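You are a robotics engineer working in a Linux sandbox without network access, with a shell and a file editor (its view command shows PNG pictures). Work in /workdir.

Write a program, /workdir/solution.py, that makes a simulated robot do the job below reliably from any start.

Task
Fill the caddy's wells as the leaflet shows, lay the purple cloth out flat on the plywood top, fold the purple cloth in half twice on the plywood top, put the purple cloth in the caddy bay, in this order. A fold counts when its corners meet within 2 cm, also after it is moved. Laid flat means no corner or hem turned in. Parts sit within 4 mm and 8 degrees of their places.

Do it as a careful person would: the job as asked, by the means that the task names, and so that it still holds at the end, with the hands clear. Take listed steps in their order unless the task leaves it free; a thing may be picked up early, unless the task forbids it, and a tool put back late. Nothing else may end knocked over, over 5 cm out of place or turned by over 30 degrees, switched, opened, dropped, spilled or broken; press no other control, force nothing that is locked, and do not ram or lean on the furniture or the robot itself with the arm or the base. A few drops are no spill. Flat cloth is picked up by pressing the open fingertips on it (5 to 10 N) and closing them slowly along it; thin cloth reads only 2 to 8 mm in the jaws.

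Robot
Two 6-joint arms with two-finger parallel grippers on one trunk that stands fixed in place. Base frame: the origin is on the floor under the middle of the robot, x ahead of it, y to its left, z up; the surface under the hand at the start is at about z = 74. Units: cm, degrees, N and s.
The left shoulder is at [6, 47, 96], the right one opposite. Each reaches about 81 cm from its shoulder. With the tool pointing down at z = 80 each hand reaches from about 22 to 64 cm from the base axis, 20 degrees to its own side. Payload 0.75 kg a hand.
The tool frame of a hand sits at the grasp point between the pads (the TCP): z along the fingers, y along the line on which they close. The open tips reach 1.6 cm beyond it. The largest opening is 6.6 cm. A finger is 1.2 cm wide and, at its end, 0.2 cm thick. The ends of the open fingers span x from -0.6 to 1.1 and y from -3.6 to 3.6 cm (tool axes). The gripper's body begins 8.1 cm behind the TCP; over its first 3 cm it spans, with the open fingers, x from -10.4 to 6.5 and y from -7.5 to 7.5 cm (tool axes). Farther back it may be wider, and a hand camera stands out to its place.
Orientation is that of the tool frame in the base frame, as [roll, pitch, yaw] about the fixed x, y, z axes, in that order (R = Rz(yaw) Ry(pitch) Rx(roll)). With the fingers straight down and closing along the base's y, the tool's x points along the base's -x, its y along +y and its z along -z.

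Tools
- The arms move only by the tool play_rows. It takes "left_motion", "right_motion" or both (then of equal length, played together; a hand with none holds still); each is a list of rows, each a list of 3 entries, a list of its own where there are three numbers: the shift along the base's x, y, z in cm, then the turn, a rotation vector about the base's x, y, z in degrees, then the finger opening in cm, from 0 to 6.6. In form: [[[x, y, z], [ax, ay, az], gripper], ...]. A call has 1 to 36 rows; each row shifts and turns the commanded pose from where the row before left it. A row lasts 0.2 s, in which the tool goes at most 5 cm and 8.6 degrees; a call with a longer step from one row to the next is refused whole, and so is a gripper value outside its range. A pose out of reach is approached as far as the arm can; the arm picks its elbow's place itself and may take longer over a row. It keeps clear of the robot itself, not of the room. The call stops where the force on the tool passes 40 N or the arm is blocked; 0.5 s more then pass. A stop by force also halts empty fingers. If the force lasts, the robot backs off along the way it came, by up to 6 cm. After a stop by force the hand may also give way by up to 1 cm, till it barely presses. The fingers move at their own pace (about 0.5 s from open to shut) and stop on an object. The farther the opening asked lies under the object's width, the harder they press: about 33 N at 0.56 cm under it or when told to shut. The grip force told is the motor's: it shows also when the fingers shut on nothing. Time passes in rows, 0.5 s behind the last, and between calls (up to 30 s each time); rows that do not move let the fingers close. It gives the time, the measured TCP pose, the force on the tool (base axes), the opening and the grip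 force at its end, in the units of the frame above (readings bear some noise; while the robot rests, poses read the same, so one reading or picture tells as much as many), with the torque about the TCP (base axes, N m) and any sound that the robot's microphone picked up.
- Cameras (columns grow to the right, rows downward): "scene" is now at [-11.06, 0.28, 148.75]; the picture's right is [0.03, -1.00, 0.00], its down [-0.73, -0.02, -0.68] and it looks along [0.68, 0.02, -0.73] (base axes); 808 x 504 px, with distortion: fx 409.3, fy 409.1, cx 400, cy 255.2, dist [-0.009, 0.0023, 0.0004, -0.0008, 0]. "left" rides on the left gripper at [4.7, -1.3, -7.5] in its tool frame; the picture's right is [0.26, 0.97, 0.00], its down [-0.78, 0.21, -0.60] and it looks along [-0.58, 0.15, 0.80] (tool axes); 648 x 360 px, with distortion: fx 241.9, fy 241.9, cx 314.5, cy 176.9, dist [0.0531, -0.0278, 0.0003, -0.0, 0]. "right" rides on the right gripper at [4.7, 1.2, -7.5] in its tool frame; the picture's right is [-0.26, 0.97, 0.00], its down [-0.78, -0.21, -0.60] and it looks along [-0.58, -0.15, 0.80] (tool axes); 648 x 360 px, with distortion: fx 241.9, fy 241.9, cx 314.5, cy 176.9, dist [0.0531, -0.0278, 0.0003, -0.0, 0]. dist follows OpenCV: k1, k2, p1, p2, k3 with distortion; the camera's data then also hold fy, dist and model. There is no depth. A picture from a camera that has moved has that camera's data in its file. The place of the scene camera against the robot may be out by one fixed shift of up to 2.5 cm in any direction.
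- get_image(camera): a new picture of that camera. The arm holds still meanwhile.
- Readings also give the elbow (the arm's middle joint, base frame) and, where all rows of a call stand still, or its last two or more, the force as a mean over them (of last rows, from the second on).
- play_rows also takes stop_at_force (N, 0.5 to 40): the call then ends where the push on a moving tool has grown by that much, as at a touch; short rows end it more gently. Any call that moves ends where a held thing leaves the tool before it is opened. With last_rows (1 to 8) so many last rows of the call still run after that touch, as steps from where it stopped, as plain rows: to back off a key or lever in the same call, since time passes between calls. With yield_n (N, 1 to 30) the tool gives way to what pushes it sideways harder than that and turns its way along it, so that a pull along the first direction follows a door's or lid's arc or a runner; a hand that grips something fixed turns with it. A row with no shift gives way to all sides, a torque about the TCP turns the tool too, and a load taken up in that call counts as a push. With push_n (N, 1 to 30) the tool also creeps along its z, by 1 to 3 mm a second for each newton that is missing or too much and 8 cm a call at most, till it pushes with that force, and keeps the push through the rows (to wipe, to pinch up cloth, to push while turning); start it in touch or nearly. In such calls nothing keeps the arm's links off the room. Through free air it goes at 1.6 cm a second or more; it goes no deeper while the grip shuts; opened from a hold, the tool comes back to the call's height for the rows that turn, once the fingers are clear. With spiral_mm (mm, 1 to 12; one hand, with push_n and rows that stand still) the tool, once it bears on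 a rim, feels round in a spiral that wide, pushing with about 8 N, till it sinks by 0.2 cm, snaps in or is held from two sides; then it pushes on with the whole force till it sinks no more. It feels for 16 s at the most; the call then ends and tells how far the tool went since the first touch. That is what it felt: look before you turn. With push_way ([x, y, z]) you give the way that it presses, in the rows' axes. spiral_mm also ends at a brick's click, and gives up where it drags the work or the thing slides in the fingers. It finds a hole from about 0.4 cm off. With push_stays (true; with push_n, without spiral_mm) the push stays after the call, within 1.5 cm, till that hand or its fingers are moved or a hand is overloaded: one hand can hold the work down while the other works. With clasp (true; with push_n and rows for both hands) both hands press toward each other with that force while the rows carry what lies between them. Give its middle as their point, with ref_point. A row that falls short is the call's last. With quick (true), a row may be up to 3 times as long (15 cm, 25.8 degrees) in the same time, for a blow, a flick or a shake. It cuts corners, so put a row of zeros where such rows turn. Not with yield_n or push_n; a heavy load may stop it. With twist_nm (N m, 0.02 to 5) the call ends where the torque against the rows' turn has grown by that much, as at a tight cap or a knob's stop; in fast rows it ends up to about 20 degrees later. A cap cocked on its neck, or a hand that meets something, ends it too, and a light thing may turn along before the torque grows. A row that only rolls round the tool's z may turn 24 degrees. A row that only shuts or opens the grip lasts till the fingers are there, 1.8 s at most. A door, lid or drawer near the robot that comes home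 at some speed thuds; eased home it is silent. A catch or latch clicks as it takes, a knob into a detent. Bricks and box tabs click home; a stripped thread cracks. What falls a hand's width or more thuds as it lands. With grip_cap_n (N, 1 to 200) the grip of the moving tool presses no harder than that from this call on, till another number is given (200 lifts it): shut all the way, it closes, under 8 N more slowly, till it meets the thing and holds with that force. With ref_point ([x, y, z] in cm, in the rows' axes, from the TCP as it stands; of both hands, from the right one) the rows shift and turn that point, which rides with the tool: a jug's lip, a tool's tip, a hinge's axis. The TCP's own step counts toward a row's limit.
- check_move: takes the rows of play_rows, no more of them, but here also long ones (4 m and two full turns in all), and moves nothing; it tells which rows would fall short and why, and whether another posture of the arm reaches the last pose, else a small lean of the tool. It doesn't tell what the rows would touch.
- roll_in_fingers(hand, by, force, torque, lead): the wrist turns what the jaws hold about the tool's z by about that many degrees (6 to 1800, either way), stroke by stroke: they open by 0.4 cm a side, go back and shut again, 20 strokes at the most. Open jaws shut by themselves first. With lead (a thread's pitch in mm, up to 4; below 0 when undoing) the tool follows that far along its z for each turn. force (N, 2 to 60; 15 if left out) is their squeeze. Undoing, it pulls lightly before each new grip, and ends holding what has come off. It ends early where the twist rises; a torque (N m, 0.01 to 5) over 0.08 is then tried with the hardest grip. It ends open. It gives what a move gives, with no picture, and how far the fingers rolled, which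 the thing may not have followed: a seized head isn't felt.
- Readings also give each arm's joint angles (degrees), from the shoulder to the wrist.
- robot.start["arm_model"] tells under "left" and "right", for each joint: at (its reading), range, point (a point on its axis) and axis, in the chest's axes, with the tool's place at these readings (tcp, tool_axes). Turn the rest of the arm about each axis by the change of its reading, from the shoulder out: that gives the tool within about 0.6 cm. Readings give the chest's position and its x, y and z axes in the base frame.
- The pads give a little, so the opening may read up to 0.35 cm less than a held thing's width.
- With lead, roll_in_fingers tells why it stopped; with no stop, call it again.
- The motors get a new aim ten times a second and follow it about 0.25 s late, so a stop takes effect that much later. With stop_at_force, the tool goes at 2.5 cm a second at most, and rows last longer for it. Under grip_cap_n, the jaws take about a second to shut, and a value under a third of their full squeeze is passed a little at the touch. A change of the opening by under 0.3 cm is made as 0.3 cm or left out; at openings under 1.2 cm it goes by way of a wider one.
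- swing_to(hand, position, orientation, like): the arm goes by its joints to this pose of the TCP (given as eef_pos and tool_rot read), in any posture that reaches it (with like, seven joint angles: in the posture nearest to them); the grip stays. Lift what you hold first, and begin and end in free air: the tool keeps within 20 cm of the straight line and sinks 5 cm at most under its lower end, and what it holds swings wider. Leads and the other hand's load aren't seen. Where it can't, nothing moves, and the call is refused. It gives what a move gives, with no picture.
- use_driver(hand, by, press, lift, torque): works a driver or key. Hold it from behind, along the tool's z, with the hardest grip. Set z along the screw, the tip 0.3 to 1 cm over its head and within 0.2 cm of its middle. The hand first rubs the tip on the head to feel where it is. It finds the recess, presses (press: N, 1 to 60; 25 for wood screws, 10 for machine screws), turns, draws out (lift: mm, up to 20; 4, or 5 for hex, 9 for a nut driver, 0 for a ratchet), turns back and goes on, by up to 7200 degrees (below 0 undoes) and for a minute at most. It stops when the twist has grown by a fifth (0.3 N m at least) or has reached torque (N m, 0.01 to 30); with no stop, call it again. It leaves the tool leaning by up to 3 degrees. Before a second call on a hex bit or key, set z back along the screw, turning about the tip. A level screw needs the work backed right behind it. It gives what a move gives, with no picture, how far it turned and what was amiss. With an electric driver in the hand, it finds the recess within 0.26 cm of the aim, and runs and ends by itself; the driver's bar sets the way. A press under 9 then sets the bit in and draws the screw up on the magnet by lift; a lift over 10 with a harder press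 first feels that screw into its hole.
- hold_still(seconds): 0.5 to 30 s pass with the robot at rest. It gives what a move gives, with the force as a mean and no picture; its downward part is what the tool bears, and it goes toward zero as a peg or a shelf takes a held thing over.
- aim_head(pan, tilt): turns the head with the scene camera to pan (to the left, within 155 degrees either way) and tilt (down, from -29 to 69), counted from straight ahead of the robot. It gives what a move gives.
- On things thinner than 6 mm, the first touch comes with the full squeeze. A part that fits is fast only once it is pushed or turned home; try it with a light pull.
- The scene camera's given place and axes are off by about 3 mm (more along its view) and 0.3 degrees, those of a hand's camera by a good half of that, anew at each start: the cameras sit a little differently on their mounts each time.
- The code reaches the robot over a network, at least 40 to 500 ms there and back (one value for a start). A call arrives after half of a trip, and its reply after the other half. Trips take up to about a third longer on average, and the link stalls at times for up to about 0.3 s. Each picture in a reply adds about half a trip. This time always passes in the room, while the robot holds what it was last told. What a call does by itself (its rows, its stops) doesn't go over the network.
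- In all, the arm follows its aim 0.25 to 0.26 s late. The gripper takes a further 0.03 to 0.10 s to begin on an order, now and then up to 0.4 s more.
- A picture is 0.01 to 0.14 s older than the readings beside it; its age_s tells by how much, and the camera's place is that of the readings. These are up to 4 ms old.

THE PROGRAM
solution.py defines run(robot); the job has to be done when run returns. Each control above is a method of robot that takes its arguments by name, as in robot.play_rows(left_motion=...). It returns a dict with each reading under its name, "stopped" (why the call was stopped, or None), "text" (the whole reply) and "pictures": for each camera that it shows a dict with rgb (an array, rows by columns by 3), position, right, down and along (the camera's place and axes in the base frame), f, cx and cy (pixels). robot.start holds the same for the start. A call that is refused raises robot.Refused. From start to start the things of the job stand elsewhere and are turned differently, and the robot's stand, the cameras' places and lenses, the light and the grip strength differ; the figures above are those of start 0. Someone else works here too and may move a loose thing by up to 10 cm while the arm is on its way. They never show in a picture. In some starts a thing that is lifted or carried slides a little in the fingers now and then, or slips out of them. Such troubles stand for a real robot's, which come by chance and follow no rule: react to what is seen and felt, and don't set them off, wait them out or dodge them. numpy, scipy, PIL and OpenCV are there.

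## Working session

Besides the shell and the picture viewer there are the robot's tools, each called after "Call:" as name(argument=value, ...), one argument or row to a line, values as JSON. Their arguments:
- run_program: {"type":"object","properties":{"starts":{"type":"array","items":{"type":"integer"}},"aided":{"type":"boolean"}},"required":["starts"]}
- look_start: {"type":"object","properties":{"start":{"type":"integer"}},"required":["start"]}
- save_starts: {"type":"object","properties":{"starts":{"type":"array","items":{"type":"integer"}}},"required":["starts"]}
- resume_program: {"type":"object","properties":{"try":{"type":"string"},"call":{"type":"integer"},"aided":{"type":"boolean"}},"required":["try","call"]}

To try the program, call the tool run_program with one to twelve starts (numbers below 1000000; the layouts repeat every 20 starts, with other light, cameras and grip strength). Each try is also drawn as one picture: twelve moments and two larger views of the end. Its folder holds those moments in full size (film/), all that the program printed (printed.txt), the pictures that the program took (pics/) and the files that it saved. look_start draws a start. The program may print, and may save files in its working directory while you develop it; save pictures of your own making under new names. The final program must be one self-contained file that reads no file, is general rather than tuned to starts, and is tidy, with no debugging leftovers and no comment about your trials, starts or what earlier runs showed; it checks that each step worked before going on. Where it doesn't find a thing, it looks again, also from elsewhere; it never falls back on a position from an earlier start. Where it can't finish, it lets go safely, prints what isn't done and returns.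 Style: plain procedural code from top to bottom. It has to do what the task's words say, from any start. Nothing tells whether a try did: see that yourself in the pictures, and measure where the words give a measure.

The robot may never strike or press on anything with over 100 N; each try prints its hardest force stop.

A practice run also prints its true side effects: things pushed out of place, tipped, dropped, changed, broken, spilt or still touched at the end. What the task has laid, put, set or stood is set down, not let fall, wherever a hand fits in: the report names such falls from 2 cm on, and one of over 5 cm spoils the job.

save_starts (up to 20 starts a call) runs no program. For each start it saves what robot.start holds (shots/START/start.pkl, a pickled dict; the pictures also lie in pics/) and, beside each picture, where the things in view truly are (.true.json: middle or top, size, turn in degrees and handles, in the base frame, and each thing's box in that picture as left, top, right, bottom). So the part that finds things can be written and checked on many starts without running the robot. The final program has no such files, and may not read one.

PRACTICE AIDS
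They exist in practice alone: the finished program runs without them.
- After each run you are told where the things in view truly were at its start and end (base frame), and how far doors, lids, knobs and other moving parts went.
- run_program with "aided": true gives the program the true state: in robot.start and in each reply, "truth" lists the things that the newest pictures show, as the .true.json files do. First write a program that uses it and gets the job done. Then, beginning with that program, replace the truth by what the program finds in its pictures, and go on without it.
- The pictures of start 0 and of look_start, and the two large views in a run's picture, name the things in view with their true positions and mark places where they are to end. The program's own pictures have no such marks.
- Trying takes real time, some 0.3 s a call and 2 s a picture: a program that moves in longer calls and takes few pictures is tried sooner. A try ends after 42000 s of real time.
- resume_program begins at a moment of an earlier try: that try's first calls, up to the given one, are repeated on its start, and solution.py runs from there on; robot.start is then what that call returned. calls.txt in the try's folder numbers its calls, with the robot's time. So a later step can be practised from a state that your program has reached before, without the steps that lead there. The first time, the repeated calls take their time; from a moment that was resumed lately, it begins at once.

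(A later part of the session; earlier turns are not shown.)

```bash
cd /workdir && cat src/touch.py src/main.py src/fold.py
```

```text
# ------------------------------------------------------ touching the cloth

THINNEST_HOLD, NEAREST_X, SHOVE_OPENING = 0.08, 27.0, 4.0
DOWNWARD = [0, 0, -1]


def fingertips(job, hand):
    pos, rot = tool_pose(job, hand)
    return pos + rot @ TIP


def holds_cloth(job, hands):
    return all(job[hand]["opening"] > THINNEST_HOLD for hand in hands)


def tip_pose(job, xy, height, rot):
    """The pose with the fingertips' lower edge at this height over the top."""
    return at_height(xy, job["table"] + height + 0.5 * abs(rot[2, 0])) - rot @ TIP, rot


def reaching_pose(job, hand, xy, height, rot):
    """The same, with the tool leaning to or from the shoulder as far as the arm's reach demands."""
    axis = np.cross(at_height(unit(xy - SHOULDER[hand][:2]), 0), UP)
    best = (-np.inf,)
    for lean in sorted(range(-30, 88, 3), key=abs):
        pose = tip_pose(job, xy, height, rot_vec(axis * lean) @ rot)
        best = max(best, (joint_margin(joints_at(job, hand, *pose)), pose), key=lambda choice: choice[0])
        if best[0] > 1:
            break
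    return best[1]


def awkwardness(job, hand, pose, opening):
    """Grows as a pose on the top gets near the joints' bounds, or the hand near anything but the cloth."""
    q = joints_at(job, hand, *pose)
    if joint_margin(q) < -2:
        return 200 - joint_margin(q)
    points = pose[0] + hand_points(opening) @ pose[1].T
    body = points[-len(BODY_POINTS):]
    room = min(clearance(job, points).min(), caddy_distance(job, points).min(),
               np.maximum(body[:, 2] - job["table"], -inside_top(job, body)).min() - 1)
    return (0.03 * abs(q[5]) + 15 * max(0, 0.5 - joint_margin(q)) + 60 * max(0, 0.8 - room)
            + 4 * max(0, PLATFORM[1][0] - points[:, 0].min()))


def pinch_rot(job, hand, xy, azimuth, swings=(0,)):
    """The cost and the orientation of the best pinch at xy; it raises a ridge along azimuth, or one of the swings from it."""
    best = (np.inf,)
    for cost, swing, tilt in sorted((0.6 * abs(wrap(swing, 180)) + 0.5 * abs(tilt), swing, tilt)
                                    for swing in swings for tilt in range(-32, 41, 4)):
        if cost < best[0]:
            rot = tool_rot(azimuth + swing, tilt)
            best = min(best, (cost + awkwardness(job, hand, tip_pose(job, xy, 0, rot), FULL_OPEN), rot), key=lambda choice: choice[0])
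    return best


def touch_down(job, poses, opening, tolerance):
    """Lower the open fingertips to just over these poses, again and again until they are true along their line of closing."""
    move_together(job, {hand: [raised(backed(pose, 2), 3)] for hand, pose in poses.items()}, dict.fromkeys(poses, opening), rest=1)
    aims = dict(poses)
    for _ in range(4):
        move_together(job, {hand: [raised(pose, 2), raised(pose, 0.6)] for hand, pose in aims.items()}, step=1.5, rest=2)
        misses = {hand: tool_pose(job, hand)[0] - pose[0] for hand, pose in poses.items()}
        note("touch", [miss.round(2).tolist() for miss in misses.values()])
        if all(abs(misses[hand] @ pose[1][:, 1]) < tolerance and np.linalg.norm(misses[hand][:2]) < 4 * tolerance for hand, pose in poses.items()):
            break
        aims = {hand: (pos - 0.8 * misses[hand] * [1, 1, 0], rot) for hand, (pos, rot) in aims.items()}


def stroke(job, hands, force, goal, drift=(0, 0, 0)):
    """Press the fingertips on the cloth and open or close them slowly along it, while the hand goes on by drift. Gives why it stopped early, or None."""
    opening = job[hands[0]]["grip"]
    grips = np.linspace(opening, goal, 2 + int(abs(opening - goal)))[1:]
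    rows = [(np.array(drift) / len(grips), np.zeros(3), grip) for grip in grips]
    return play_together(job, dict.fromkeys(hands, still_rows(opening, 1 + force // 2) + rows + still_rows(goal, 1)),
                         push_n=force, push_way=DOWNWARD, grip_cap_n=200)


def lift_off(job, poses):
    """A press leaves the hands told to be deeper than they are: raise them to these poses till that has run out."""
    for _ in range(4):
        move_together(job, {hand: [pose] for hand, pose in poses.items()}, step=2.5, rest=2)
        low = max(pose[0][2] - tool_pose(job, hand)[0][2] for hand, pose in poses.items())
        note("lifted", [(tool_pose(job, hand)[0] - pose[0]).round(1).tolist() for hand, pose in poses.items()])
        resync(job, poses)
        if low < 0.7:
            break


def gather(job, hands, force):
    """Pinch up the cloth between the open fingertips. Gives whether they hold it."""
    if stroke(job, hands, force, 0.0):
        play_together(job, dict.fromkeys(hands, still_rows(0, 2)))
    note("gathered", [(fingertips(job, h).round(2).tolist(), job[h]["opening"], job[h]["force"].tolist()) for h in hands])
    return holds_cloth(job, hands)


def carry(job, paths, **options):
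    """Move hands that hold the cloth, going on where only a part of it has slid out. Gives whether they still hold it."""
    for _ in range(4):
        if not move_together(job, paths, **options) or not holds_cloth(job, paths):
            break
        hand = next(iter(paths))
        places = np.array([pos for pos, _ in paths[hand]])
        far = np.linalg.norm(places - tool_pose(job, hand)[0], axis=1)
        near = int(np.argmin(far))
        passed = near + 1 < len(far) and far[near + 1] < np.linalg.norm(places[near + 1] - places[near])
        paths = {hand: path[near + passed:] for hand, path in paths.items()}
    note("carried", [(fingertips(job, h).round(1).tolist(), job[h]["opening"]) for h in paths])
    return holds_cloth(job, paths)


def let_go(job, hands, way, opening):
    """Open the fingers a little and draw them off the cloth, upward and along way."""
    play_together(job, {hand: still_rows(opening, 2) for hand in hands})
    poses = {hand: aimed_pose(job, hand) for hand in hands}
    paths = {hand: [reaching_pose(job, hand, (pos + rot @ TIP)[:2] + way * far, (pos + rot @ TIP)[2] - job["table"] + high, rot)
                    for far, high in ((0.5, 2.2), (1.5, 5), (1.5, 10))] for hand, (pos, rot) in poses.items()}
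    if move_together(job, paths, step=2.5):
        move_together(job, {hand: path[-1:] for hand, path in paths.items()}, step=2.5)


def slide(job, start, end, hand="left", height=0.1):
    """Press a hand's shut fingers on the cloth at start, where it is this high, and draw it along to end."""
    places = np.linspace(start, end, 4)
    paths = [[reaching_pose(job, hand, xy, height, tool_rot(azimuth)) for xy in places] for azimuth in range(-120, 121, 30)]
    path = min(paths, key=lambda poses: sum(awkwardness(job, hand, pose, 0) for pose in poses))
    cross_to(job, hand, reaching_pose(job, hand, start, height + 7, path[0][1]), 0)
    move(job, hand, [raised(path[0], 2.5), path[0]], step=2.5)
    move(job, hand, [path[0]] * 2 + path, step=2.8, rest=1, push_n=6, push_way=DOWNWARD)
    note("slid", fingertips(job, hand) - at_height(end, job["table"]))
    pos, rot = aimed_pose(job, hand)
    move(job, hand, [reaching_pose(job, hand, (pos + rot @ TIP)[:2], height + higher, rot) for higher in (3, 9)])


def shove(job, start, yaw, swing, end, back=0.0):
    """Press the left hand's open fingertips on the cloth at start, turn it by swing and push it to end, and then back by so much."""
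    azimuths = [yaw + 90 + flip + np.linspace(0, swing, 2 + int(abs(swing) / 40)) for flip in (0, -180)]
    paths = [[tip_pose(job, start, 0.3, tool_rot(azimuth)) for azimuth in turn] + [tip_pose(job, end, 0.3, tool_rot(turn[-1]))]
             for turn in azimuths]
    path = min(paths, key=lambda poses: sum(awkwardness(job, "left", pose, SHOVE_OPENING) for pose in poses))
    pressing = {"step": 2.2, "turn": 8.3, "rest": 2, "push_n": 12, "push_way": DOWNWARD}
    cross_to(job, "left", raised(path[0], 6), SHOVE_OPENING)
    move(job, "left", [raised(path[0], 2.5), path[0]], step=2.5, rest=1)
    goal = fingertips(job, "left")[:2] + end - start
    move(job, "left", [path[0]] * 3 + path, **pressing)
    short = at_height(goal - fingertips(job, "left")[:2], 0)
    if abs(short[1]) > 0.2:
        pos, rot = aimed_pose(job, "left")
        move(job, "left", [(pos + short, rot)], **pressing)
    note("shoved", short, goal - fingertips(job, "left")[:2], vec_rot(tool_pose(job, "left")[1] @ path[-1][1].T))
    if back:
        _flaps(job, "over", ["left"], 0, True)  # DEV
        pos, rot = aimed_pose(job, "left")
        move(job, "left", [(pos - [0, back, 0], rot)], **pressing)
    pose = aimed_pose(job, "left")
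    move(job, "left", [raised(pose, 3), raised(pose, 9)], rest=2)
    resync(job, ["left"])


# ------------------------------------------------------------ the whole job


def measures(box, least, most):
    note("measures", box and box[2])
    return box is not None and np.all(box[2] > least) and np.all(box[2] < most)


def fold_twice(job, middle, yaw):
    """Fold the flat cloth in half and, if its layers have come out even, once more. Gives its box then, or None."""
    _gaps(job, "flat")  # DEV
    strip = box_on_top(job) if fold_once(job, middle, yaw) else None
    _gaps(job, "fold1")  # DEV
    if strip: note('STRIP', box_from_above(job, strip)[0])  # DEV
    box = fold_again(job, strip) if measures(strip, (13.3, 28.3), (16.3, 31.2)) else None
    box = box and measured_box(job, box)[0]
    _gaps(job, "fold2")  # DEV
    return box


def fold_and_stow(job):
    """Lay the cloth flat, fold it and put it in the bay, beginning anew where a step goes wrong. Gives what isn't done."""
    undone, box = "the cloth is not laid flat, folded and put in the bay", None
    for _ in range(6):
        park(job, "left")
        track_caddy(job, scene_look(job))
        quarters = 0
        if not measures(box, 12.5, 17.5):
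            flat = lay_flat(job, folding_place(job))
            note("FLAT", flat)
            if flat is None:
                break
            undone, box, quarters = "the cloth is not folded and put in the bay", fold_twice(job, *flat), 2
        if measures(box, 12.5, 17.5):
            if put_in_bay(job, box, quarters):
                if not settle_in_bay(job, box[2]):
                    return "the folded cloth doesn't lie well in the bay"
                return None if measures(box, 13.3, 16.3) else "the corners of the cloth in the bay may not meet"
            undone, box = "the folded cloth is not in the bay", box_on_top(job)
    return undone


def do_job(job):
    """Gives what isn't done, or None."""
    move_together(job, {hand: [(PARK[hand], tool_rot(0))] for hand in HANDS}, step=4.8, turn=8)
    if not find_caddy(job):
        return "nothing is done, for the caddy wasn't found"
    if job["robot"].truth: _shift(job)  # DEV
    for hand in HANDS:
        if not any(calibrate(job, hand) for _ in range(2)):
            return f"nothing is done, for the {hand} hand couldn't see the caddy"
        park(job, hand)
    if job["v"]["skip"]: job["seated"] = set(PARTS)  # DEV
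    if not fill_wells(job):
        return "the cloth is untouched, and these parts are not in their wells: " + ", ".join(sorted(set(PARTS) - job["seated"]))
    park(job, "right")
    return fold_and_stow(job)


def run(robot):
    robot = _Spy(robot)  # DEV
    job = new_job(robot)
    job["v"] = _variant(job)  # DEV
    try:
        undone = do_job(job)
        for hand in HANDS:
            park(job, hand)
    except robot.Refused as refusal:
        undone = f"the job was broken off, for a move was refused ({refusal})"
    print("Not done: " + undone if undone else "Done.")
    note("END", undone); _gaps(job, "end")


# --------------------------------------------------------- folding the cloth

# A cloth pinched on its line of symmetry hangs folded in half, and stays so when it is drawn out along the top.
SIDES = {"left": 1, "right": -1}
# The way of the fingertips in such a lay: how far short of its end, and how high.
LAYING = ((23.5, 16.6), (22.5, 14.3), (13, 11.6), (8, 7.6), (3.2, 3.5), (1.2, 1.9), (0, 0.9))
# A narrow pinch raises a single sharp ridge. A pressing hand tips forward, so the pinch is set a little beyond the middle.
PINCH_OPENING, PINCH_LEAD = 4.1, 0.15


def hem_pinches(job, middle, yaw):
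    """For each hand the cost and the orientation of a pinch at the middle of the hem on its side."""
    return {hand: pinch_rot(job, hand, middle + direction(yaw + 90) * side * (HALF - 1.5), yaw + 90, (0, -8, 8, -16))
            for hand, side in SIDES.items()}


def place_cost(job, middle, yaw):
    corners = np.c_[box_corners(middle, yaw, (CLOTH_SIDE, CLOTH_SIDE)), [job["table"]] * 4]
    hem = np.linspace(corners[2], corners[3], 12)
    return (sum(cost for cost, _ in hem_pinches(job, middle, yaw).values()) + 0.3 * abs(yaw)
            + 3 * max(0, near_edge(job) - corners[:, 0].min()) ** 2 + 0.5 * max(0, job["top"][:, 0].min() + 1 - corners[:, 0].min())
            + 20 * max(0, 1 - caddy_distance(job, hem).min()))


def folding_place(job):
    """The middle and yaw at which the flat cloth is best reached by both hands, with a little room for error, and its cost."""
    first = np.array([near_edge(job) - 1, caddy_point(job["caddy"], 0, CADDY_HALF[1], 0)[1]]) + HALF
    costs = {(x, y): place_cost(job, first + (x, y), 0) for x in range(-1, 11) for y in range(1, 8)}
    spots = [(np.mean([costs[x + dx, y + dy] for dx in (-1, 0, 1) for dy in (-1, 0, 1)]), x, y) for x in range(10) for y in range(2, 7)]
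    _, x, y = min(spots)
    return first + (x, y), 0.0, costs[x, y]


def hem_middle(job, hand, middle, yaw, rot):
    """The place for this hand's pinch, between the near and the far hem as its own camera sees them; None if it doesn't."""
    side = SIDES[hand]
    outline, seen, _ = close_outline(job, hand, middle + direction(yaw + 90) * (1.5 + side * 11.5), 28, rot)
    points = turned(outline[seen] - middle, -yaw)
    near, far = (edge_along(points, 0, end * (HALF - 0.3), side * 12, 16) for end in (-1, 1))
    hems = np.array([edge_along(points, 1, side * HALF, end * 6, 6) for end in (-1, 1)])
    note("hem", hand, near, far, hems, "width", far - near)
    if not (np.isfinite(far - near) and np.isfinite(hems).any()):
        return None
    return middle + turned([(near + far) / 2 + PINCH_LEAD, np.nanmean(hems) - side * (1.2 + 1.2 * abs(rot[2, 0]))], yaw)


def pinch_hems(job, middle, yaw, rots):
    """Pinch the middles of the left and the right hem. Gives the two places, or None."""
    spots = {hand: hem_middle(job, hand, middle, yaw, rots[hand]) for hand in ("right", "left")}
    if any(spot is None for spot in spots.values()):
        return None
    _spots(job, spots)  # DEV
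    empty, places = list(HANDS), {}
    for force in (10, 16):
        touch_down(job, {hand: tip_pose(job, spots[hand], 0, rots[hand]) for hand in empty}, PINCH_OPENING, 0.12)
        gather(job, empty, force)
        _flaps(job, "gathered 1", HANDS, yaw)  # DEV
        places |= {hand: (spots[hand] + fingertips(job, hand)[:2]) / 2 for hand in empty}
        lift_off(job, {hand: tip_pose(job, places[hand], 1.5, rots[hand]) for hand in empty})
        _flaps(job, "tent 1", HANDS, yaw)  # DEV
        empty = [hand for hand in HANDS if not holds_cloth(job, [hand])]
        if not empty:
            return places
    let_go(job, HANDS, np.zeros(2), FULL_OPEN)
    return None


def fold_once(job, middle, yaw):
    """Fold the flat cloth in half with both hands. Gives whether they held it to the end."""
    rots = {hand: rot for hand, (_, rot) in hem_pinches(job, middle, yaw).items()}
    park(job, "left")
    spots = pinch_hems(job, middle, yaw, rots)
    held = spots is not None
    if held:
        line = spots["left"] - spots["right"]
        centre, half = (spots["left"] + spots["right"]) / 2, np.linalg.norm(line) / 2 + 0.15
        end = np.array([max(NEAREST_X + 1.5 + abs(rots["right"][2, 0]), near_edge(job) + 1.5), centre[1] + 1])
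        stops = [(centre, heading(line), LAYING[0][1])] + [(end + [short, 0], 90, height) for short, height in LAYING]
        paths = {hand: [reaching_pose(job, hand, xy + side * half * direction(along), height, rot_z(along - heading(line)) @ rots[hand])
                        for xy, along, height in stops] for hand, side in SIDES.items()}
        held = carry(job, {hand: path[:3] for hand, path in paths.items()}, step=2.8, rest=1)
        _flaps(job, "hang 1", HANDS, 0)  # DEV
        held = held and carry(job, {hand: path[3:] for hand, path in paths.items()}, step=2.2, rest=1)
        _flaps(job, "laid 1", HANDS, 0)  # DEV
        let_go(job, HANDS, 0.8 * direction(180), 2.0)
    park(job, "right")
    return held
```

```bash
cd /workdir && cat src/flatten.py
```

```text
# ------------------------------------------------- laying the cloth out flat

# Drawn along the top, the cloth rolls off the flaps that lie under its trailing side by this share of the way.
UNROLLING = 0.38
HOLD_INSET, ROOM_SIZE = 2.5, (100, 130)
ROOM_CORNER = np.array([0.0, -30.0])
CORNER_REACH, CURL_OPENING, FARTHEST_PUSH, RIPPLED_HEM = 20.9, 3.0, 61.5, 28.85
# How far a good corner's tip may fall short of where its hems meet, before and after it has been arched.
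BLUNTEST = (0.75, 1.35)
ARCH_INSET, ARCH_WIDE, ARCH_NARROW = 0.8, 6.0, 1.2


def as_complex(points):
    return np.asarray(points, float) @ [1, 1j]


def room_maps(job, keep_in_view=True):
    """Over a grid of the top: by how much each place is out of bounds for the cloth, and for the fingers that draw it."""
    points = lattice(range(ROOM_SIZE[0]), range(ROOM_SIZE[1]), [0]) + at_height(ROOM_CORNER, job["table"])
    hidden = 0 if keep_in_view else job["top"][:, 0].min() + 2.5 - near_edge(job)
    edge, leaflet = inside_top(job, points + [hidden, 0, 0]), leaflet_distance(job, points)
    caddy = caddy_local(job, points)[:, 1] - CADDY_HALF[1]
    reach = np.linalg.norm((points - SHOULDER["left"])[:, :2], axis=1)
    parts = box_distance(caddy_local(job, points)[:, :2], (BAY_END, -CADDY_HALF[1]), CADDY_HALF)
    for_cloth = np.max([0.5 - edge, 1.5 - caddy, 2.5 - leaflet], 0)
    for_fingers = np.max([4.5 - edge, 4 - caddy, 7 - parts, 7 - leaflet, reach - 65, 25 - reach, NEAREST_X - points[:, 0]], 0)
    return [np.maximum(excess, 0).reshape(ROOM_SIZE) for excess in (for_cloth, for_fingers)]


def excess_at(room, places):
    x, y = places.real - ROOM_CORNER[0] + 0.5, places.imag - ROOM_CORNER[1] + 0.5
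    return room[np.clip(x.astype(int), 0, ROOM_SIZE[0] - 1), np.clip(y.astype(int), 0, ROOM_SIZE[1] - 1)]


def holds_on(outline):
    """Places near the cloth's rim for a finger, and for every fifth degree sixteen of them that would push little cloth ahead."""
    places = outline - HOLD_INSET * normals_of(outline, 8)
    places = np.vstack([places[::3]] + [tip["xy"] + direction(tip["inward"]) * HOLD_INSET / math.sin(math.radians(max(tip["angle"], 50) / 2))
                                        for tip in tips_of(outline) for _ in range(3)])
    places = places[depths_in(outline, places) > HOLD_INSET - 0.5]
    ways = np.array([direction(way) for way in range(0, 360, 5)])
    ahead = depths_in(outline[::4], (places[:, None] + 7.5 * ways).reshape(-1, 2)).reshape(-1, len(ways))
    pushed = ndimage.maximum_filter1d(ahead, 17, mode="wrap")
    table = []
    for way, excess in zip(ways, pushed.T):
        fit = np.flatnonzero(excess <= max(0, excess.min()))
        fit = fit[np.argsort(places[fit] @ turned(way, 90))]
        table.append(fit[np.linspace(0, len(fit) - 1, 16).round().astype(int)])
    return places, np.array(table)


def forget_corners(job):
    """The cloth's corners are counted anticlockwise from the one that points to job["facing"]; nothing is known of them yet."""
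    job.update(facing=0.0, passed=np.zeros(4, bool), arched=np.zeros(4, bool))


def cloth_model(job, outline, was_flat, within=1.2):
    """The cloth as the planner sees it: rim points with their normals and what they lack, and holds, all from its middle.

    The robot's platform hides the near strip of the top; a cloth that was flat is taken to be so there."""
    seen = (outline[:, 0] > PLATFORM[1][0] + 6) | (inside_top(job, outline) > 1.2)
    squares = squares_for(outline, seen)
    job["facing"] += wrap(squares[0][1] + 45 - job["facing"], 90)
    lacks = np.array([ndimage.uniform_filter1d(lacks_of(outline, *square), 3, mode="wrap") for square in squares])
    lack = np.where(lacks.max(0) > np.where(seen, within, 12 if was_flat else 2), lacks.max(0), 0)
    if not lack.any():
        corners = box_corners(*squares[0], (CLOTH_SIDE, CLOTH_SIDE))
        outline = np.linspace(corners, np.roll(corners, -1, 0), 120, endpoint=False, axis=1).reshape(-1, 2)
        lack, lacks = np.zeros(len(outline)), np.zeros((1, len(outline)))
    middle = middle_of(outline)
    rank = 10 * lack + np.linalg.norm(outline - middle, axis=1)
    picks = [group[np.argmax(rank[group])] for group in np.array_split(np.arange(len(outline)), 30)]
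    places, table = holds_on(outline)
    rim, normal, holds = as_complex(outline[picks] - middle), as_complex(normals_of(outline)[picks]), as_complex(places - middle)
    under = (rim - holds[:, None]) / normal
    over_flap = np.abs(under - np.clip(under.real, 0, lacks[0, picks])) < 1.8
    pinned = (over_flap & (lacks[0, picks] > 2)) @ ((normal[:, None] / normal).real > 0.7)
    return {"middle": as_complex(middle), "square": squares[0], "lacks": lack, "rim": rim, "normal": normal, "lack": lack[picks],
            "holds": holds, "table": table, "beside": np.argmin(np.abs(under), 1), "unrolling": UNROLLING * np.where(pinned, 0.3, 1),
            "spread": 11.5 * (area_of(outline) / CLOTH_SIDE ** 2) ** 0.25}


def tried_slides(cloth, rooms, goal, period, plans):
    """The cost of each plan of three slides (heading against the cloth, choice of hold, length), and each slide's ends and spin."""
    count = len(plans)
    middle, spin = np.full(count, cloth["middle"]), np.ones(count, complex)
    opened, cost, ends = np.zeros((count, len(cloth["rim"]))), np.zeros(count), []
    wanted = np.where(cloth["lack"] > 0, 1.2 * cloth["lack"] + 1.2, 0)
    for weight, (way, choice, length) in zip((1, 1, 2), plans.transpose(1, 2, 0)):
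        index = cloth["table"][np.round(way / 5).astype(int) % 72, np.clip(choice * 16, 0, 15).astype(int)]
        length = np.where(length > 2, length, 0)
        rim = cloth["rim"] + cloth["normal"] * np.minimum(opened, cloth["lack"])
        hold = cloth["holds"][index] + (rim - cloth["rim"])[np.arange(count), cloth["beside"][index]]
        pull, start = spin * np.exp(1j * np.radians(way)), middle + spin * hold
        off, first, travel = np.angle(spin * hold / pull), spin, 0
        for share in (1 / 3, 2 / 3, 1):
            before, facing = middle[:, None] + spin[:, None] * rim, spin[:, None] * cloth["normal"]
            swung = 2 * np.arctan(np.tan(off / 2) * np.exp(-share * length * np.abs(hold) / (np.abs(hold) ** 2 + cloth["spread"] ** 2)))
            finger, spin = start + pull * length * share, first * np.exp(1j * (swung - off))
            middle = finger - spin * hold
            after = middle[:, None] + spin[:, None] * rim
            travel = travel - ((after - before) * facing.conj()).real
            outside = excess_at(rooms[0], after).max(1)
            cost += 0.15 * outside + 0.15 * outside ** 2 + 10 * (length > 0) * excess_at(rooms[1], finger)
        opened += cloth["unrolling"][index] * np.maximum(travel - 3, 0)
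        left = np.sqrt(np.maximum(wanted - opened, 0)).sum(1)
        astray = (np.abs(middle + spin * (as_complex(cloth["square"][0]) - cloth["middle"]) - as_complex(goal[0]))
                  + 0.3 * np.abs(wrap(cloth["square"][1] + np.degrees(np.angle(spin)) - goal[1], period)))
        stretched = np.maximum(np.abs(finger - as_complex(SHOULDER["left"][:2])) - FARTHEST_PUSH, 0)
        cost += (length > 0) * (0.5 + 0.02 * length + 10 * excess_at(rooms[1], start) + 10 * stretched)
        cost += weight * (left + 0.02 * astray) if wanted.any() else astray * (0.1 if weight == 1 else 1.0)
        ends.append(np.c_[start, finger, spin])
    return cost + 1000 * (plans[:, 0, 2] <= 2), ends


def slide_toward(job, cloth, goal, period=90):
    """Make the first slide of the best plan, which is bred from random ones. Gives how far it should have turned the cloth."""
    rooms, chance = room_maps(job, cloth["lacks"].any()), np.random.default_rng(int(10 * job["time"]))
    plans = chance.random((15000, 3, 3)) * [360, 1, 40] - [0, 0, 4]
    plans[::2, 2, 2] = plans[::4, 1, 2] = 0
    for width in (1.0, 1.0, 0.7, 0.7, 0.5, 0.3, 0.2, 0.1):
        parents = plans[np.argsort(tried_slides(cloth, rooms, goal, period, plans)[0])[:int(30 + 400 * width)]]
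        plans = parents[chance.integers(len(parents), size=5000)]
        plans += chance.normal(size=plans.shape) * [20, 0.25, 5] * width * (chance.random((5000, 3, 1)) < 0.7)
        fresh = chance.random((5000, 3)) < 0.15 * width
        plans[fresh] = chance.random((fresh.sum(), 3)) * [360, 1, 40] - [0, 0, 4]
        plans = np.vstack([parents, plans])
    cost, ends = tried_slides(cloth, rooms, goal, period, plans)
    job["plan"] = [e[np.argmin(cost)] for e in ends]  # DEV
    note("plan", cost.min(), [e.round(0).tolist() for e in job["plan"]])
    start, end, spin = ends[0][np.argmin(cost)]
    slide(job, np.array([start.real, start.imag]), np.array([end.real, end.imag]))
    job["facing"] += np.angle(spin, deg=True)
    return np.angle(spin, deg=True)


def closer_tip(job, tip):
    """The tip of the cloth as the left hand's camera sees it; None if there is none near its place."""
    rot = pinch_rot(job, "left", tip["xy"], tip["inward"], range(0, 360, 30))[1]
    outline, seen, _ = close_outline(job, "left", tip["xy"], 21, rot)
    tips = [(np.linalg.norm(near["xy"] - tip["xy"]) + abs(wrap(near["inward"] - tip["inward"])) / 20 + near["angle"] / 50, near)
            for near in (tips_of(outline, 3, 150) if seen.any() else []) if seen[near["index"]]]
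    cost, near = min(tips, key=lambda choice: choice[0], default=(np.inf, None))
    note("closer", cost, near and near["xy"] - tip["xy"])
    return near if cost < 12 else None


def pinch_tip(job, tip):
    """Pinch the cloth just inside a tip, wider and farther in each time. Gives the hand's orientation if it holds, else None."""
    inward = direction(tip["inward"])
    cost, rot = pinch_rot(job, "left", tip["xy"] + 3 * inward, tip["inward"], range(0, 360, 15))
    for opening in (4.6, 5.6, FULL_OPEN) if cost < 90 else ():
        pose = tip_pose(job, tip["xy"] + inward * (opening / 2 + 0.6), 0, rot)
        move(job, "left", [raised(pose, 4), raised(pose, 0.2)], opening, step=3)
        if gather(job, ["left"], 6):
            return rot
        move(job, "left", [raised(pose, 3)])
    move(job, "left", [raised(aimed_pose(job, "left"), 6)], FULL_OPEN)
    return None


def hang_and_lay(job, tip):
    """Lift the cloth by a tip till it hangs free, and draw it out on the top with its flaps underneath. Gives where the tip was left."""
    tip = closer_tip(job, tip)
    rot = None if tip is None else pinch_tip(job, tip)
    if rot is None:
        return None
    azimuth = wrap(180 + heading(-rot[:, 0]) - tip["inward"])
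    way = direction(0 if abs(azimuth) <= 90 else 180)
    laying = tool_rot(wrap(azimuth, 180))
    middle = np.array([np.clip(job["top"][:, 0].min() + 24, 47, 53), job["top"][:, 1].max() - 15])
    path = [reaching_pose(job, "left", fingertips(job, "left")[:2], 16, rot)]
    path += [reaching_pose(job, "left", middle + way * far, height, laying) for far, height in ((-23.5, 39), (-4.5, 21), (14.5, 3), (17.5, 1))]
    note("lay", way, middle, [round(joint_margin(joints_at(job, "left", *p))) for p in path])
    held = carry(job, {"left": path}, step=4.2)
    let_go(job, ["left"], way, 3.5)
    return middle + 17.5 * way if held else None


def best_tip(job, outline, last, aside):
    """The tip to lift the cloth by: sharp, within reach, and far from where it was last held or else from its middle.

    With aside, it is the one farthest from the cloth's longest chord instead."""
    anchor = middle_of(outline) - 3 if last is None else last
    room, tips = room_maps(job)[1], tips_of(outline, bluntest=175)
    first = outline[np.argmax(np.linalg.norm(outline - middle_of(outline), axis=1))]
    across = turned(unit(outline[np.argmax(np.linalg.norm(outline - first, axis=1))] - first), 90)
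    return max(tips, key=lambda tip: (2 * abs((tip["xy"] - first) @ across) if aside else np.linalg.norm(tip["xy"] - anchor))
               - tip["angle"] / 20 - 3 * excess_at(room, as_complex([tip["xy"] + 3 * direction(tip["inward"])]))[0])


def tuck_of(outline, cloth, aim):
    """Of the stretches of the rim that are turned in, the one that faces most nearly toward aim: its heading, middle and width."""
    normals, ways, lacks = as_complex(normals_of(outline)), np.arange(0, 360, 3), cloth["lacks"]
    shares = np.exp(-(wrap(np.angle(normals, deg=True) - ways[:, None]) / 15) ** 2) * lacks ** 2
    weights = shares.sum(1)
    peaks = np.flatnonzero((weights == ndimage.maximum_filter1d(weights, 15, mode="wrap")) & (weights > 0.4 * weights.max()))
    share = shares[peaks[np.argmin(np.abs(wrap(ways[peaks] - aim)))]]
    facing, middle = np.angle(share @ normals, deg=True), middle_of(outline)
    far = np.average(outline - middle, 0, share) @ direction(facing)
    return facing, middle + far * direction(facing), lacks[share > 0.2 * share.max()].max()


def corner_of(_, cloth, aim):
    """Of the corners of the cloth's square, the one that points most nearly toward aim: its heading, place and no width."""
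    middle, yaw = cloth["square"]
    facing = aim + wrap(yaw + 45 - aim, 90)
    return facing, middle + CORNER_REACH * direction(facing), 0.0


def bring_round(job, outline, part_of, aim, goal, facing):
    """Slide the cloth till the part of its rim that now faces toward aim lies near the goal with that facing.

    Gives that part's heading, place and width, and the outline; or None."""
    for _ in range(10):
        cloth = cloth_model(job, outline, False, 0.8)
        if part_of is tuck_of and not cloth["lack"].any():
            break
        aim, place, width = part_of(outline, cloth, aim)
        note("tuck", aim, place, width, "goal", goal)
        if abs(wrap(aim - facing)) < 22 and np.linalg.norm(place - goal) < 6.5:
            return aim, place, width, outline
        aim += slide_toward(job, dict(cloth, lack=0 * cloth["lack"], square=(place, aim)), (goal, facing), 360)
        outline = look_at_cloth(job)
        if outline is None:
            break
        _see(job, area_of(outline) / 900, 0, -1)  # DEV
    return None


def bring_to_edge(job, outline, part_of, aim):
    x = max(near_edge(job) + 23, 45)
    return bring_round(job, outline, part_of, aim, np.array([x, left_edge(job, x) - 5]), 90)


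def open_over_edge(job, outline, aim):
    """Push a tucked stretch of the rim over the top's left edge, let it drop open there, and draw the cloth back.

    A wide flap is left alone, for its weight would pull the cloth off the top."""
    brought = bring_to_edge(job, outline, tuck_of, aim)
    if brought is not None and brought[2] < 9.5 and area_of(brought[3]) > 0.8 * CLOTH_SIDE ** 2:
        aim, place, width, outline = brought
        start = place - direction(aim) * (np.clip(width, 2, 7) + 6.1)
        end = np.array([place[0], left_edge(job, place[0]) - 2.3])
        shove(job, start, aim - 90, wrap(90 - aim), end, np.clip(width - 1, 4, 6))
        job["facing"] += 90 - aim
        opposite = end - [0, np.max((start - outline) @ direction(aim)) - 4]
        slide(job, opposite, opposite - [0, 20])


def corner_view(job, corner, azimuths):
    """The handiest pose from which the left hand's camera sees a corner aslant, looking along one of these azimuths; or None."""
    views = []
    for azimuth in azimuths:
        for distance, tilt in ((23, 22), (29, 22), (35, 22), (29, 32)):
            pose = viewing_pose(job, "left", at_height(corner, job["table"]), distance, tool_rot(azimuth, tilt))
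            q = joints_at(job, "left", *pose)
            if joint_margin(q) > 2 and q[2] < 143 and clearance(job, pose[0] + hand_points(FULL_OPEN) @ pose[1].T).min() > 2.5:
                views.append((distance + 0.3 * tilt + 0.05 * np.abs(q - job["left"]["q"]).max(), pose))
    return min(views, key=lambda view: view[0], default=(0, None))[1]


def meeting_of_hems(points, corner, inward):
    """Where the two hems meet, of which these points show the straight parts, and the direction into the cloth there; or None."""
    for width in (2.5, 0.8):
        starts, ways = [], []
        for along in (inward - 45, inward + 45):
            local = turned(points - corner, -along)
            local = local[(np.abs(local[:, 1]) < width) & (local[:, 0] > 4.3) & (local[:, 0] < 13)]
            if len(local) < 10:
                return None
            middle = local.mean(0)
            slope = (local[:, 0] - middle[0]) @ local[:, 1] / (np.sum((local[:, 0] - middle[0]) ** 2) + 10)
            starts.append(corner + turned(middle, along))
            ways.append(turned(unit([1, slope]), along))
        corner = starts[0] + ways[0] * np.linalg.solve(np.c_[ways[0], -ways[1]], starts[1] - starts[0])[0]
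        inward = heading(ways[0] + ways[1])
    return corner, inward


def look_at_corner(job, corner, inward, turns):
    """Look at a corner, turned by one of these angles from its inward direction.

    Gives where its hems meet, the direction inward, how far the tip falls short of there, and the picture; or None."""
    pose = corner_view(job, corner + 2 * direction(inward), inward + np.array(turns))
    if pose is None:
        return None
    cross_to(job, "left", pose, FULL_OPEN, rest=2)
    resync(job, ["left"])
    outline, seen, cam = outline_in_hand(job, "left")
    met = meeting_of_hems(outline[seen], corner, inward)
    if met is None:
        return None
    gaps = np.linalg.norm(outline - met[0], axis=1)
    note("corner", met[0], met[1], "short", gaps.min(), "view", wrap(heading(-pose[1][:, 0]) - inward), seen[np.argmin(gaps)]); _corner_truth(job, met[0])
    return (*met, gaps.min(), cam) if seen[np.argmin(gaps)] else None


def arch_pose(job, corner, inward):
    """The pose with one open fingertip on a corner's tip and the other on its diagonal; None where the hand or the cloth lacks room."""
    centre, beyond = corner + direction(inward) * (ARCH_INSET + ARCH_WIDE / 2), at_height(corner - 2.5 * direction(inward), job["table"])
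    cost, rot = pinch_rot(job, "left", centre, inward + 90, (0, -8, 8, 180, 172, 188))
    room = min(beyond[0] - max(NEAREST_X, near_edge(job)), inside_top(job, beyond), caddy_distance(job, beyond), leaflet_distance(job, beyond) - 2)
    note("arch cost", cost, room)
    return tip_pose(job, centre, 0, rot) if cost < 30 and room > 0 else None


def arch_corner(job, pose, inward):
    """A tip that curls under would hook in when it lands in a fold. Push it inward till the cloth arches up, and draw it out again.

    The hand drifts so that the inner finger never pushes a ripple into the cloth."""
    way = at_height(direction(inward), 0) * (ARCH_WIDE - ARCH_NARROW) / 2
    cross_to(job, "left", raised(pose, 6), ARCH_WIDE)
    touch_down(job, {"left": pose}, ARCH_WIDE, 0.12)
    stroke(job, ["left"], 8, ARCH_NARROW, 0.6 * way)
    _flaps(job, "arched", ["left"], inward)  # DEV
    stroke(job, ["left"], 8, ARCH_WIDE, -1.6 * way)
    lift_off(job, {"left": (pose[0] - way + 3 * UP, pose[1])})
    move(job, "left", [raised(aimed_pose(job, "left"), 5)])


def tend_corner(job, outline, middle, dressings):
    """Look at the corners from outside or from the side, where a raised tip falls short like one that is turned in.

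    The first that needs it is dressed or arched. Gives which of the two was done, or None."""
    facings = job["facing"] + 90 * np.arange(4)
    for index in np.argsort(np.abs(wrap(facings - 90))):
        corner, inward = middle + CORNER_REACH * direction(facings[index]), facings[index] + 180
        to_arch = not job["arched"][index] and arch_pose(job, corner, inward) is not None
        if to_arch or (not job["passed"][index] and min(corner[0] - near_edge(job), inside_top(job, corner)) > -2):
            sight = look_at_corner(job, corner, inward, range(-90, 91, 15)) or look_at_corner(job, corner, inward, range(105, 256, 15))
            note("FAULT", index, sight and sight[2], job["passed"] * 1, job["arched"] * 1); _numbered(job)
            if sight and dressings < 6 and sight[2] > BLUNTEST[int(job["arched"][index])] + 0.1 * dressings:
                dress_corner(job, outline, index)
                return "dressed"
            job["passed"][index] = bool(sight)
            pose = sight and to_arch and arch_pose(job, *sight[:2])
            if pose:
                arch_corner(job, pose, sight[1])
                job["arched"][index] = True
                return "arched"
    return None


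def curl_down(job, x, edge):
    """Draw the corner that hangs over the top's edge back with one fingertip, while the other bends it down along the top's side."""
    rot = rot_x(-18) @ tool_rot(0)
    poses = [(np.array([x, edge + out, job["table"] + high]) - rot @ (TIP + [0, CURL_OPENING / 2, 0]), rot)
             for out, high in ((-2.5, 6), (-2, 1), (1, 0.3), (1, -0.7))]
    cross_to(job, "left", poses[0], CURL_OPENING, rest=2)
    resync(job, ["left"])
    move(job, "left", poses[1:2], step=2)
    arrive(job, {"left": poses[2]}, 0.25, 2, step=1)
    move(job, "left", poses[3:], step=0.5)
    stroke(job, ["left"], 6, CURL_OPENING, [0, -1.0, 0])
    _curling(job, edge)  # DEV
    stroke(job, ["left"], 6, FULL_OPEN, rot[:, 1] * (CURL_OPENING - FULL_OPEN) / 2 - [0, 0.7, 0])
    _curling(job, edge)  # DEV
    pose = aimed_pose(job, "left")
    move(job, "left", [(pose[0] + [0, 1, 2], rot), raised(pose, 8)], rest=2)
    resync(job, ["left"])


def dress_corner(job, outline, index):
    """Open out a corner by bending it down at the top's left edge."""
    brought = bring_to_edge(job, outline, corner_of, job["facing"] + 90 * index)
    sight = brought and look_at_corner(job, brought[1], brought[0] + 180, (180, 165, 195))
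    if sight:
        corner, inward, _, cam = sight
        edge = edge_in_hand(job, cam, corner[0], 3)
        shove(job, corner + 9.3 * direction(inward), wrap(inward + 90), wrap(-90 - inward), np.array([corner[0], edge - 2.3]), 2.3)
        curl_down(job, corner[0], edge)
        job["facing"] = 90.0 - 90 * index
        job["passed"][index] = job["arched"][index] = False
        outline = look_at_cloth(job)
    if sight and outline is not None:
        opposite = outline[np.argmin(outline[:, 1])]
        start = opposite + 4 * unit(middle_of(outline) - opposite)
        slide(job, start, start - [0, 12])


def only_corners_lack(outline, cloth):
    corners = box_corners(*cloth["square"], (CLOTH_SIDE, CLOTH_SIDE))
    lacking = outline[cloth["lacks"] > 0] if cloth["lacks"].any() else corners
    return cloth["lacks"].max() < 3.5 and np.linalg.norm(lacking[:, None] - corners, axis=2).min(1).max() < 8


def rippled_hem(job, middle, yaw):
    """Whether the left or the right hem is seen to be shorter than it would be if it lay smooth."""
    lengths = []
    for side in (1, -1):
        outline, seen, _ = close_outline(job, "left", middle + direction(yaw + 90) * side * 14.5, 28, tool_rot(yaw + 90 * side))
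        points = turned(outline[seen] - middle, -yaw)
        lengths += [np.ptp([edge_along(points, 0, end * (HALF - 0.3), side * 12, 16) for end in (-1, 1)])]
    note("SURVEY", np.array(lengths)); _gaps(job, "survey")
    return np.nan_to_num(lengths, nan=CLOTH_SIDE).min() < RIPPLED_HEM


def working_place(job):
    """The middle and yaw at which the left hand reaches all four corners of the flat cloth."""
    return np.array([max(47, near_edge(job) + 19.5), left_edge(job, 47) - 22]), 0.0


def lay_flat(job, goal):
    """Open the cloth out and bring it to where it can be folded. Gives its middle and yaw there, or None."""
    least, idle, lays, last, lack, cures, dressings, leeway, tours, smoothings = np.inf, 0, 0, None, np.inf, 0, 0, 9, 0, 0
    forget_corners(job)
    for _ in range(80):
        if job["time"] > DEV_LIMIT: return None  # DEV
        outline = look_at_cloth(job)
        if outline is None:
            return None
        share = area_of(outline) / CLOTH_SIDE ** 2
        span = 2 * cv2.minEnclosingCircle(outline.astype(np.float32))[1]
        _see(job, share, span, idle)  # DEV
        stuck = idle >= (2 if share < 0.55 else 3 if share < 0.76 else 7)
        if stuck or share < 0.28 or (0 <= lays < 3 and share < 0.55 and span < 37):
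            last = hang_and_lay(job, best_tip(job, outline, last, stuck and share < 0.6))
            least, idle, lays, lack, cures, tours = np.inf, 0, max(lays, 0) + 1, np.inf, 0, 0
            forget_corners(job)
            continue
        cloth = cloth_model(job, outline, lack == 0, 1.6 if lack == 0 else min(1.1 + 0.12 * cures, 1.35))
        if lack == 0 and cloth["lack"].any():
            job["passed"][:] = False
        if only_corners_lack(outline, cloth):
            tended = tend_corner(job, outline, cloth["square"][0], dressings)
            if tended == "dressed":
                least, idle, lack, dressings = np.inf, 0, np.inf, dressings + 1
            if tended:
                continue
            if job["passed"].all():
                cloth = cloth_model(job, outline, True, 1.8)
        lack, (middle, yaw) = np.sqrt(cloth["lack"]).sum(), cloth["square"]
        note("lack", lack, cloth["lack"].max(), cloth["square"], job["passed"] * 1, job["arched"] * 1)
        to_arch = tours < 4 and not job["arched"].all()
        if lack == 0 and to_arch:
            tours += 1
        elif lack == 0 and place_cost(job, middle, yaw) > goal[2] + leeway:
            note("place", middle - goal[0], yaw, place_cost(job, middle, yaw), goal[2], leeway)
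            leeway = min(leeway + 2, 25)
        elif lack == 0:
            if smoothings == 2 or not rippled_hem(job, middle, yaw):
                return middle, yaw
            slide(job, middle + direction(yaw) * (HALF - HOLD_INSET), middle + direction(yaw) * (HALF + 2))
            smoothings += 1
            continue
        idle = 0 if lack < (0.88 if share > 0.6 else 0.94) * least or lack == 0 else idle + 1
        least, lays, last = min(least, lack), -1, None
        if idle >= (1 if cures else 2) and share > 0.76 and cloth["lack"].max() < (10.5 if share > 0.82 else 6.5):
            open_over_edge(job, outline, -90 if cures else 90)
            cures += 1
        else:
            slide_toward(job, cloth, working_place(job) if to_arch else goal)
        job["passed"] &= lack == 0
    return None
```

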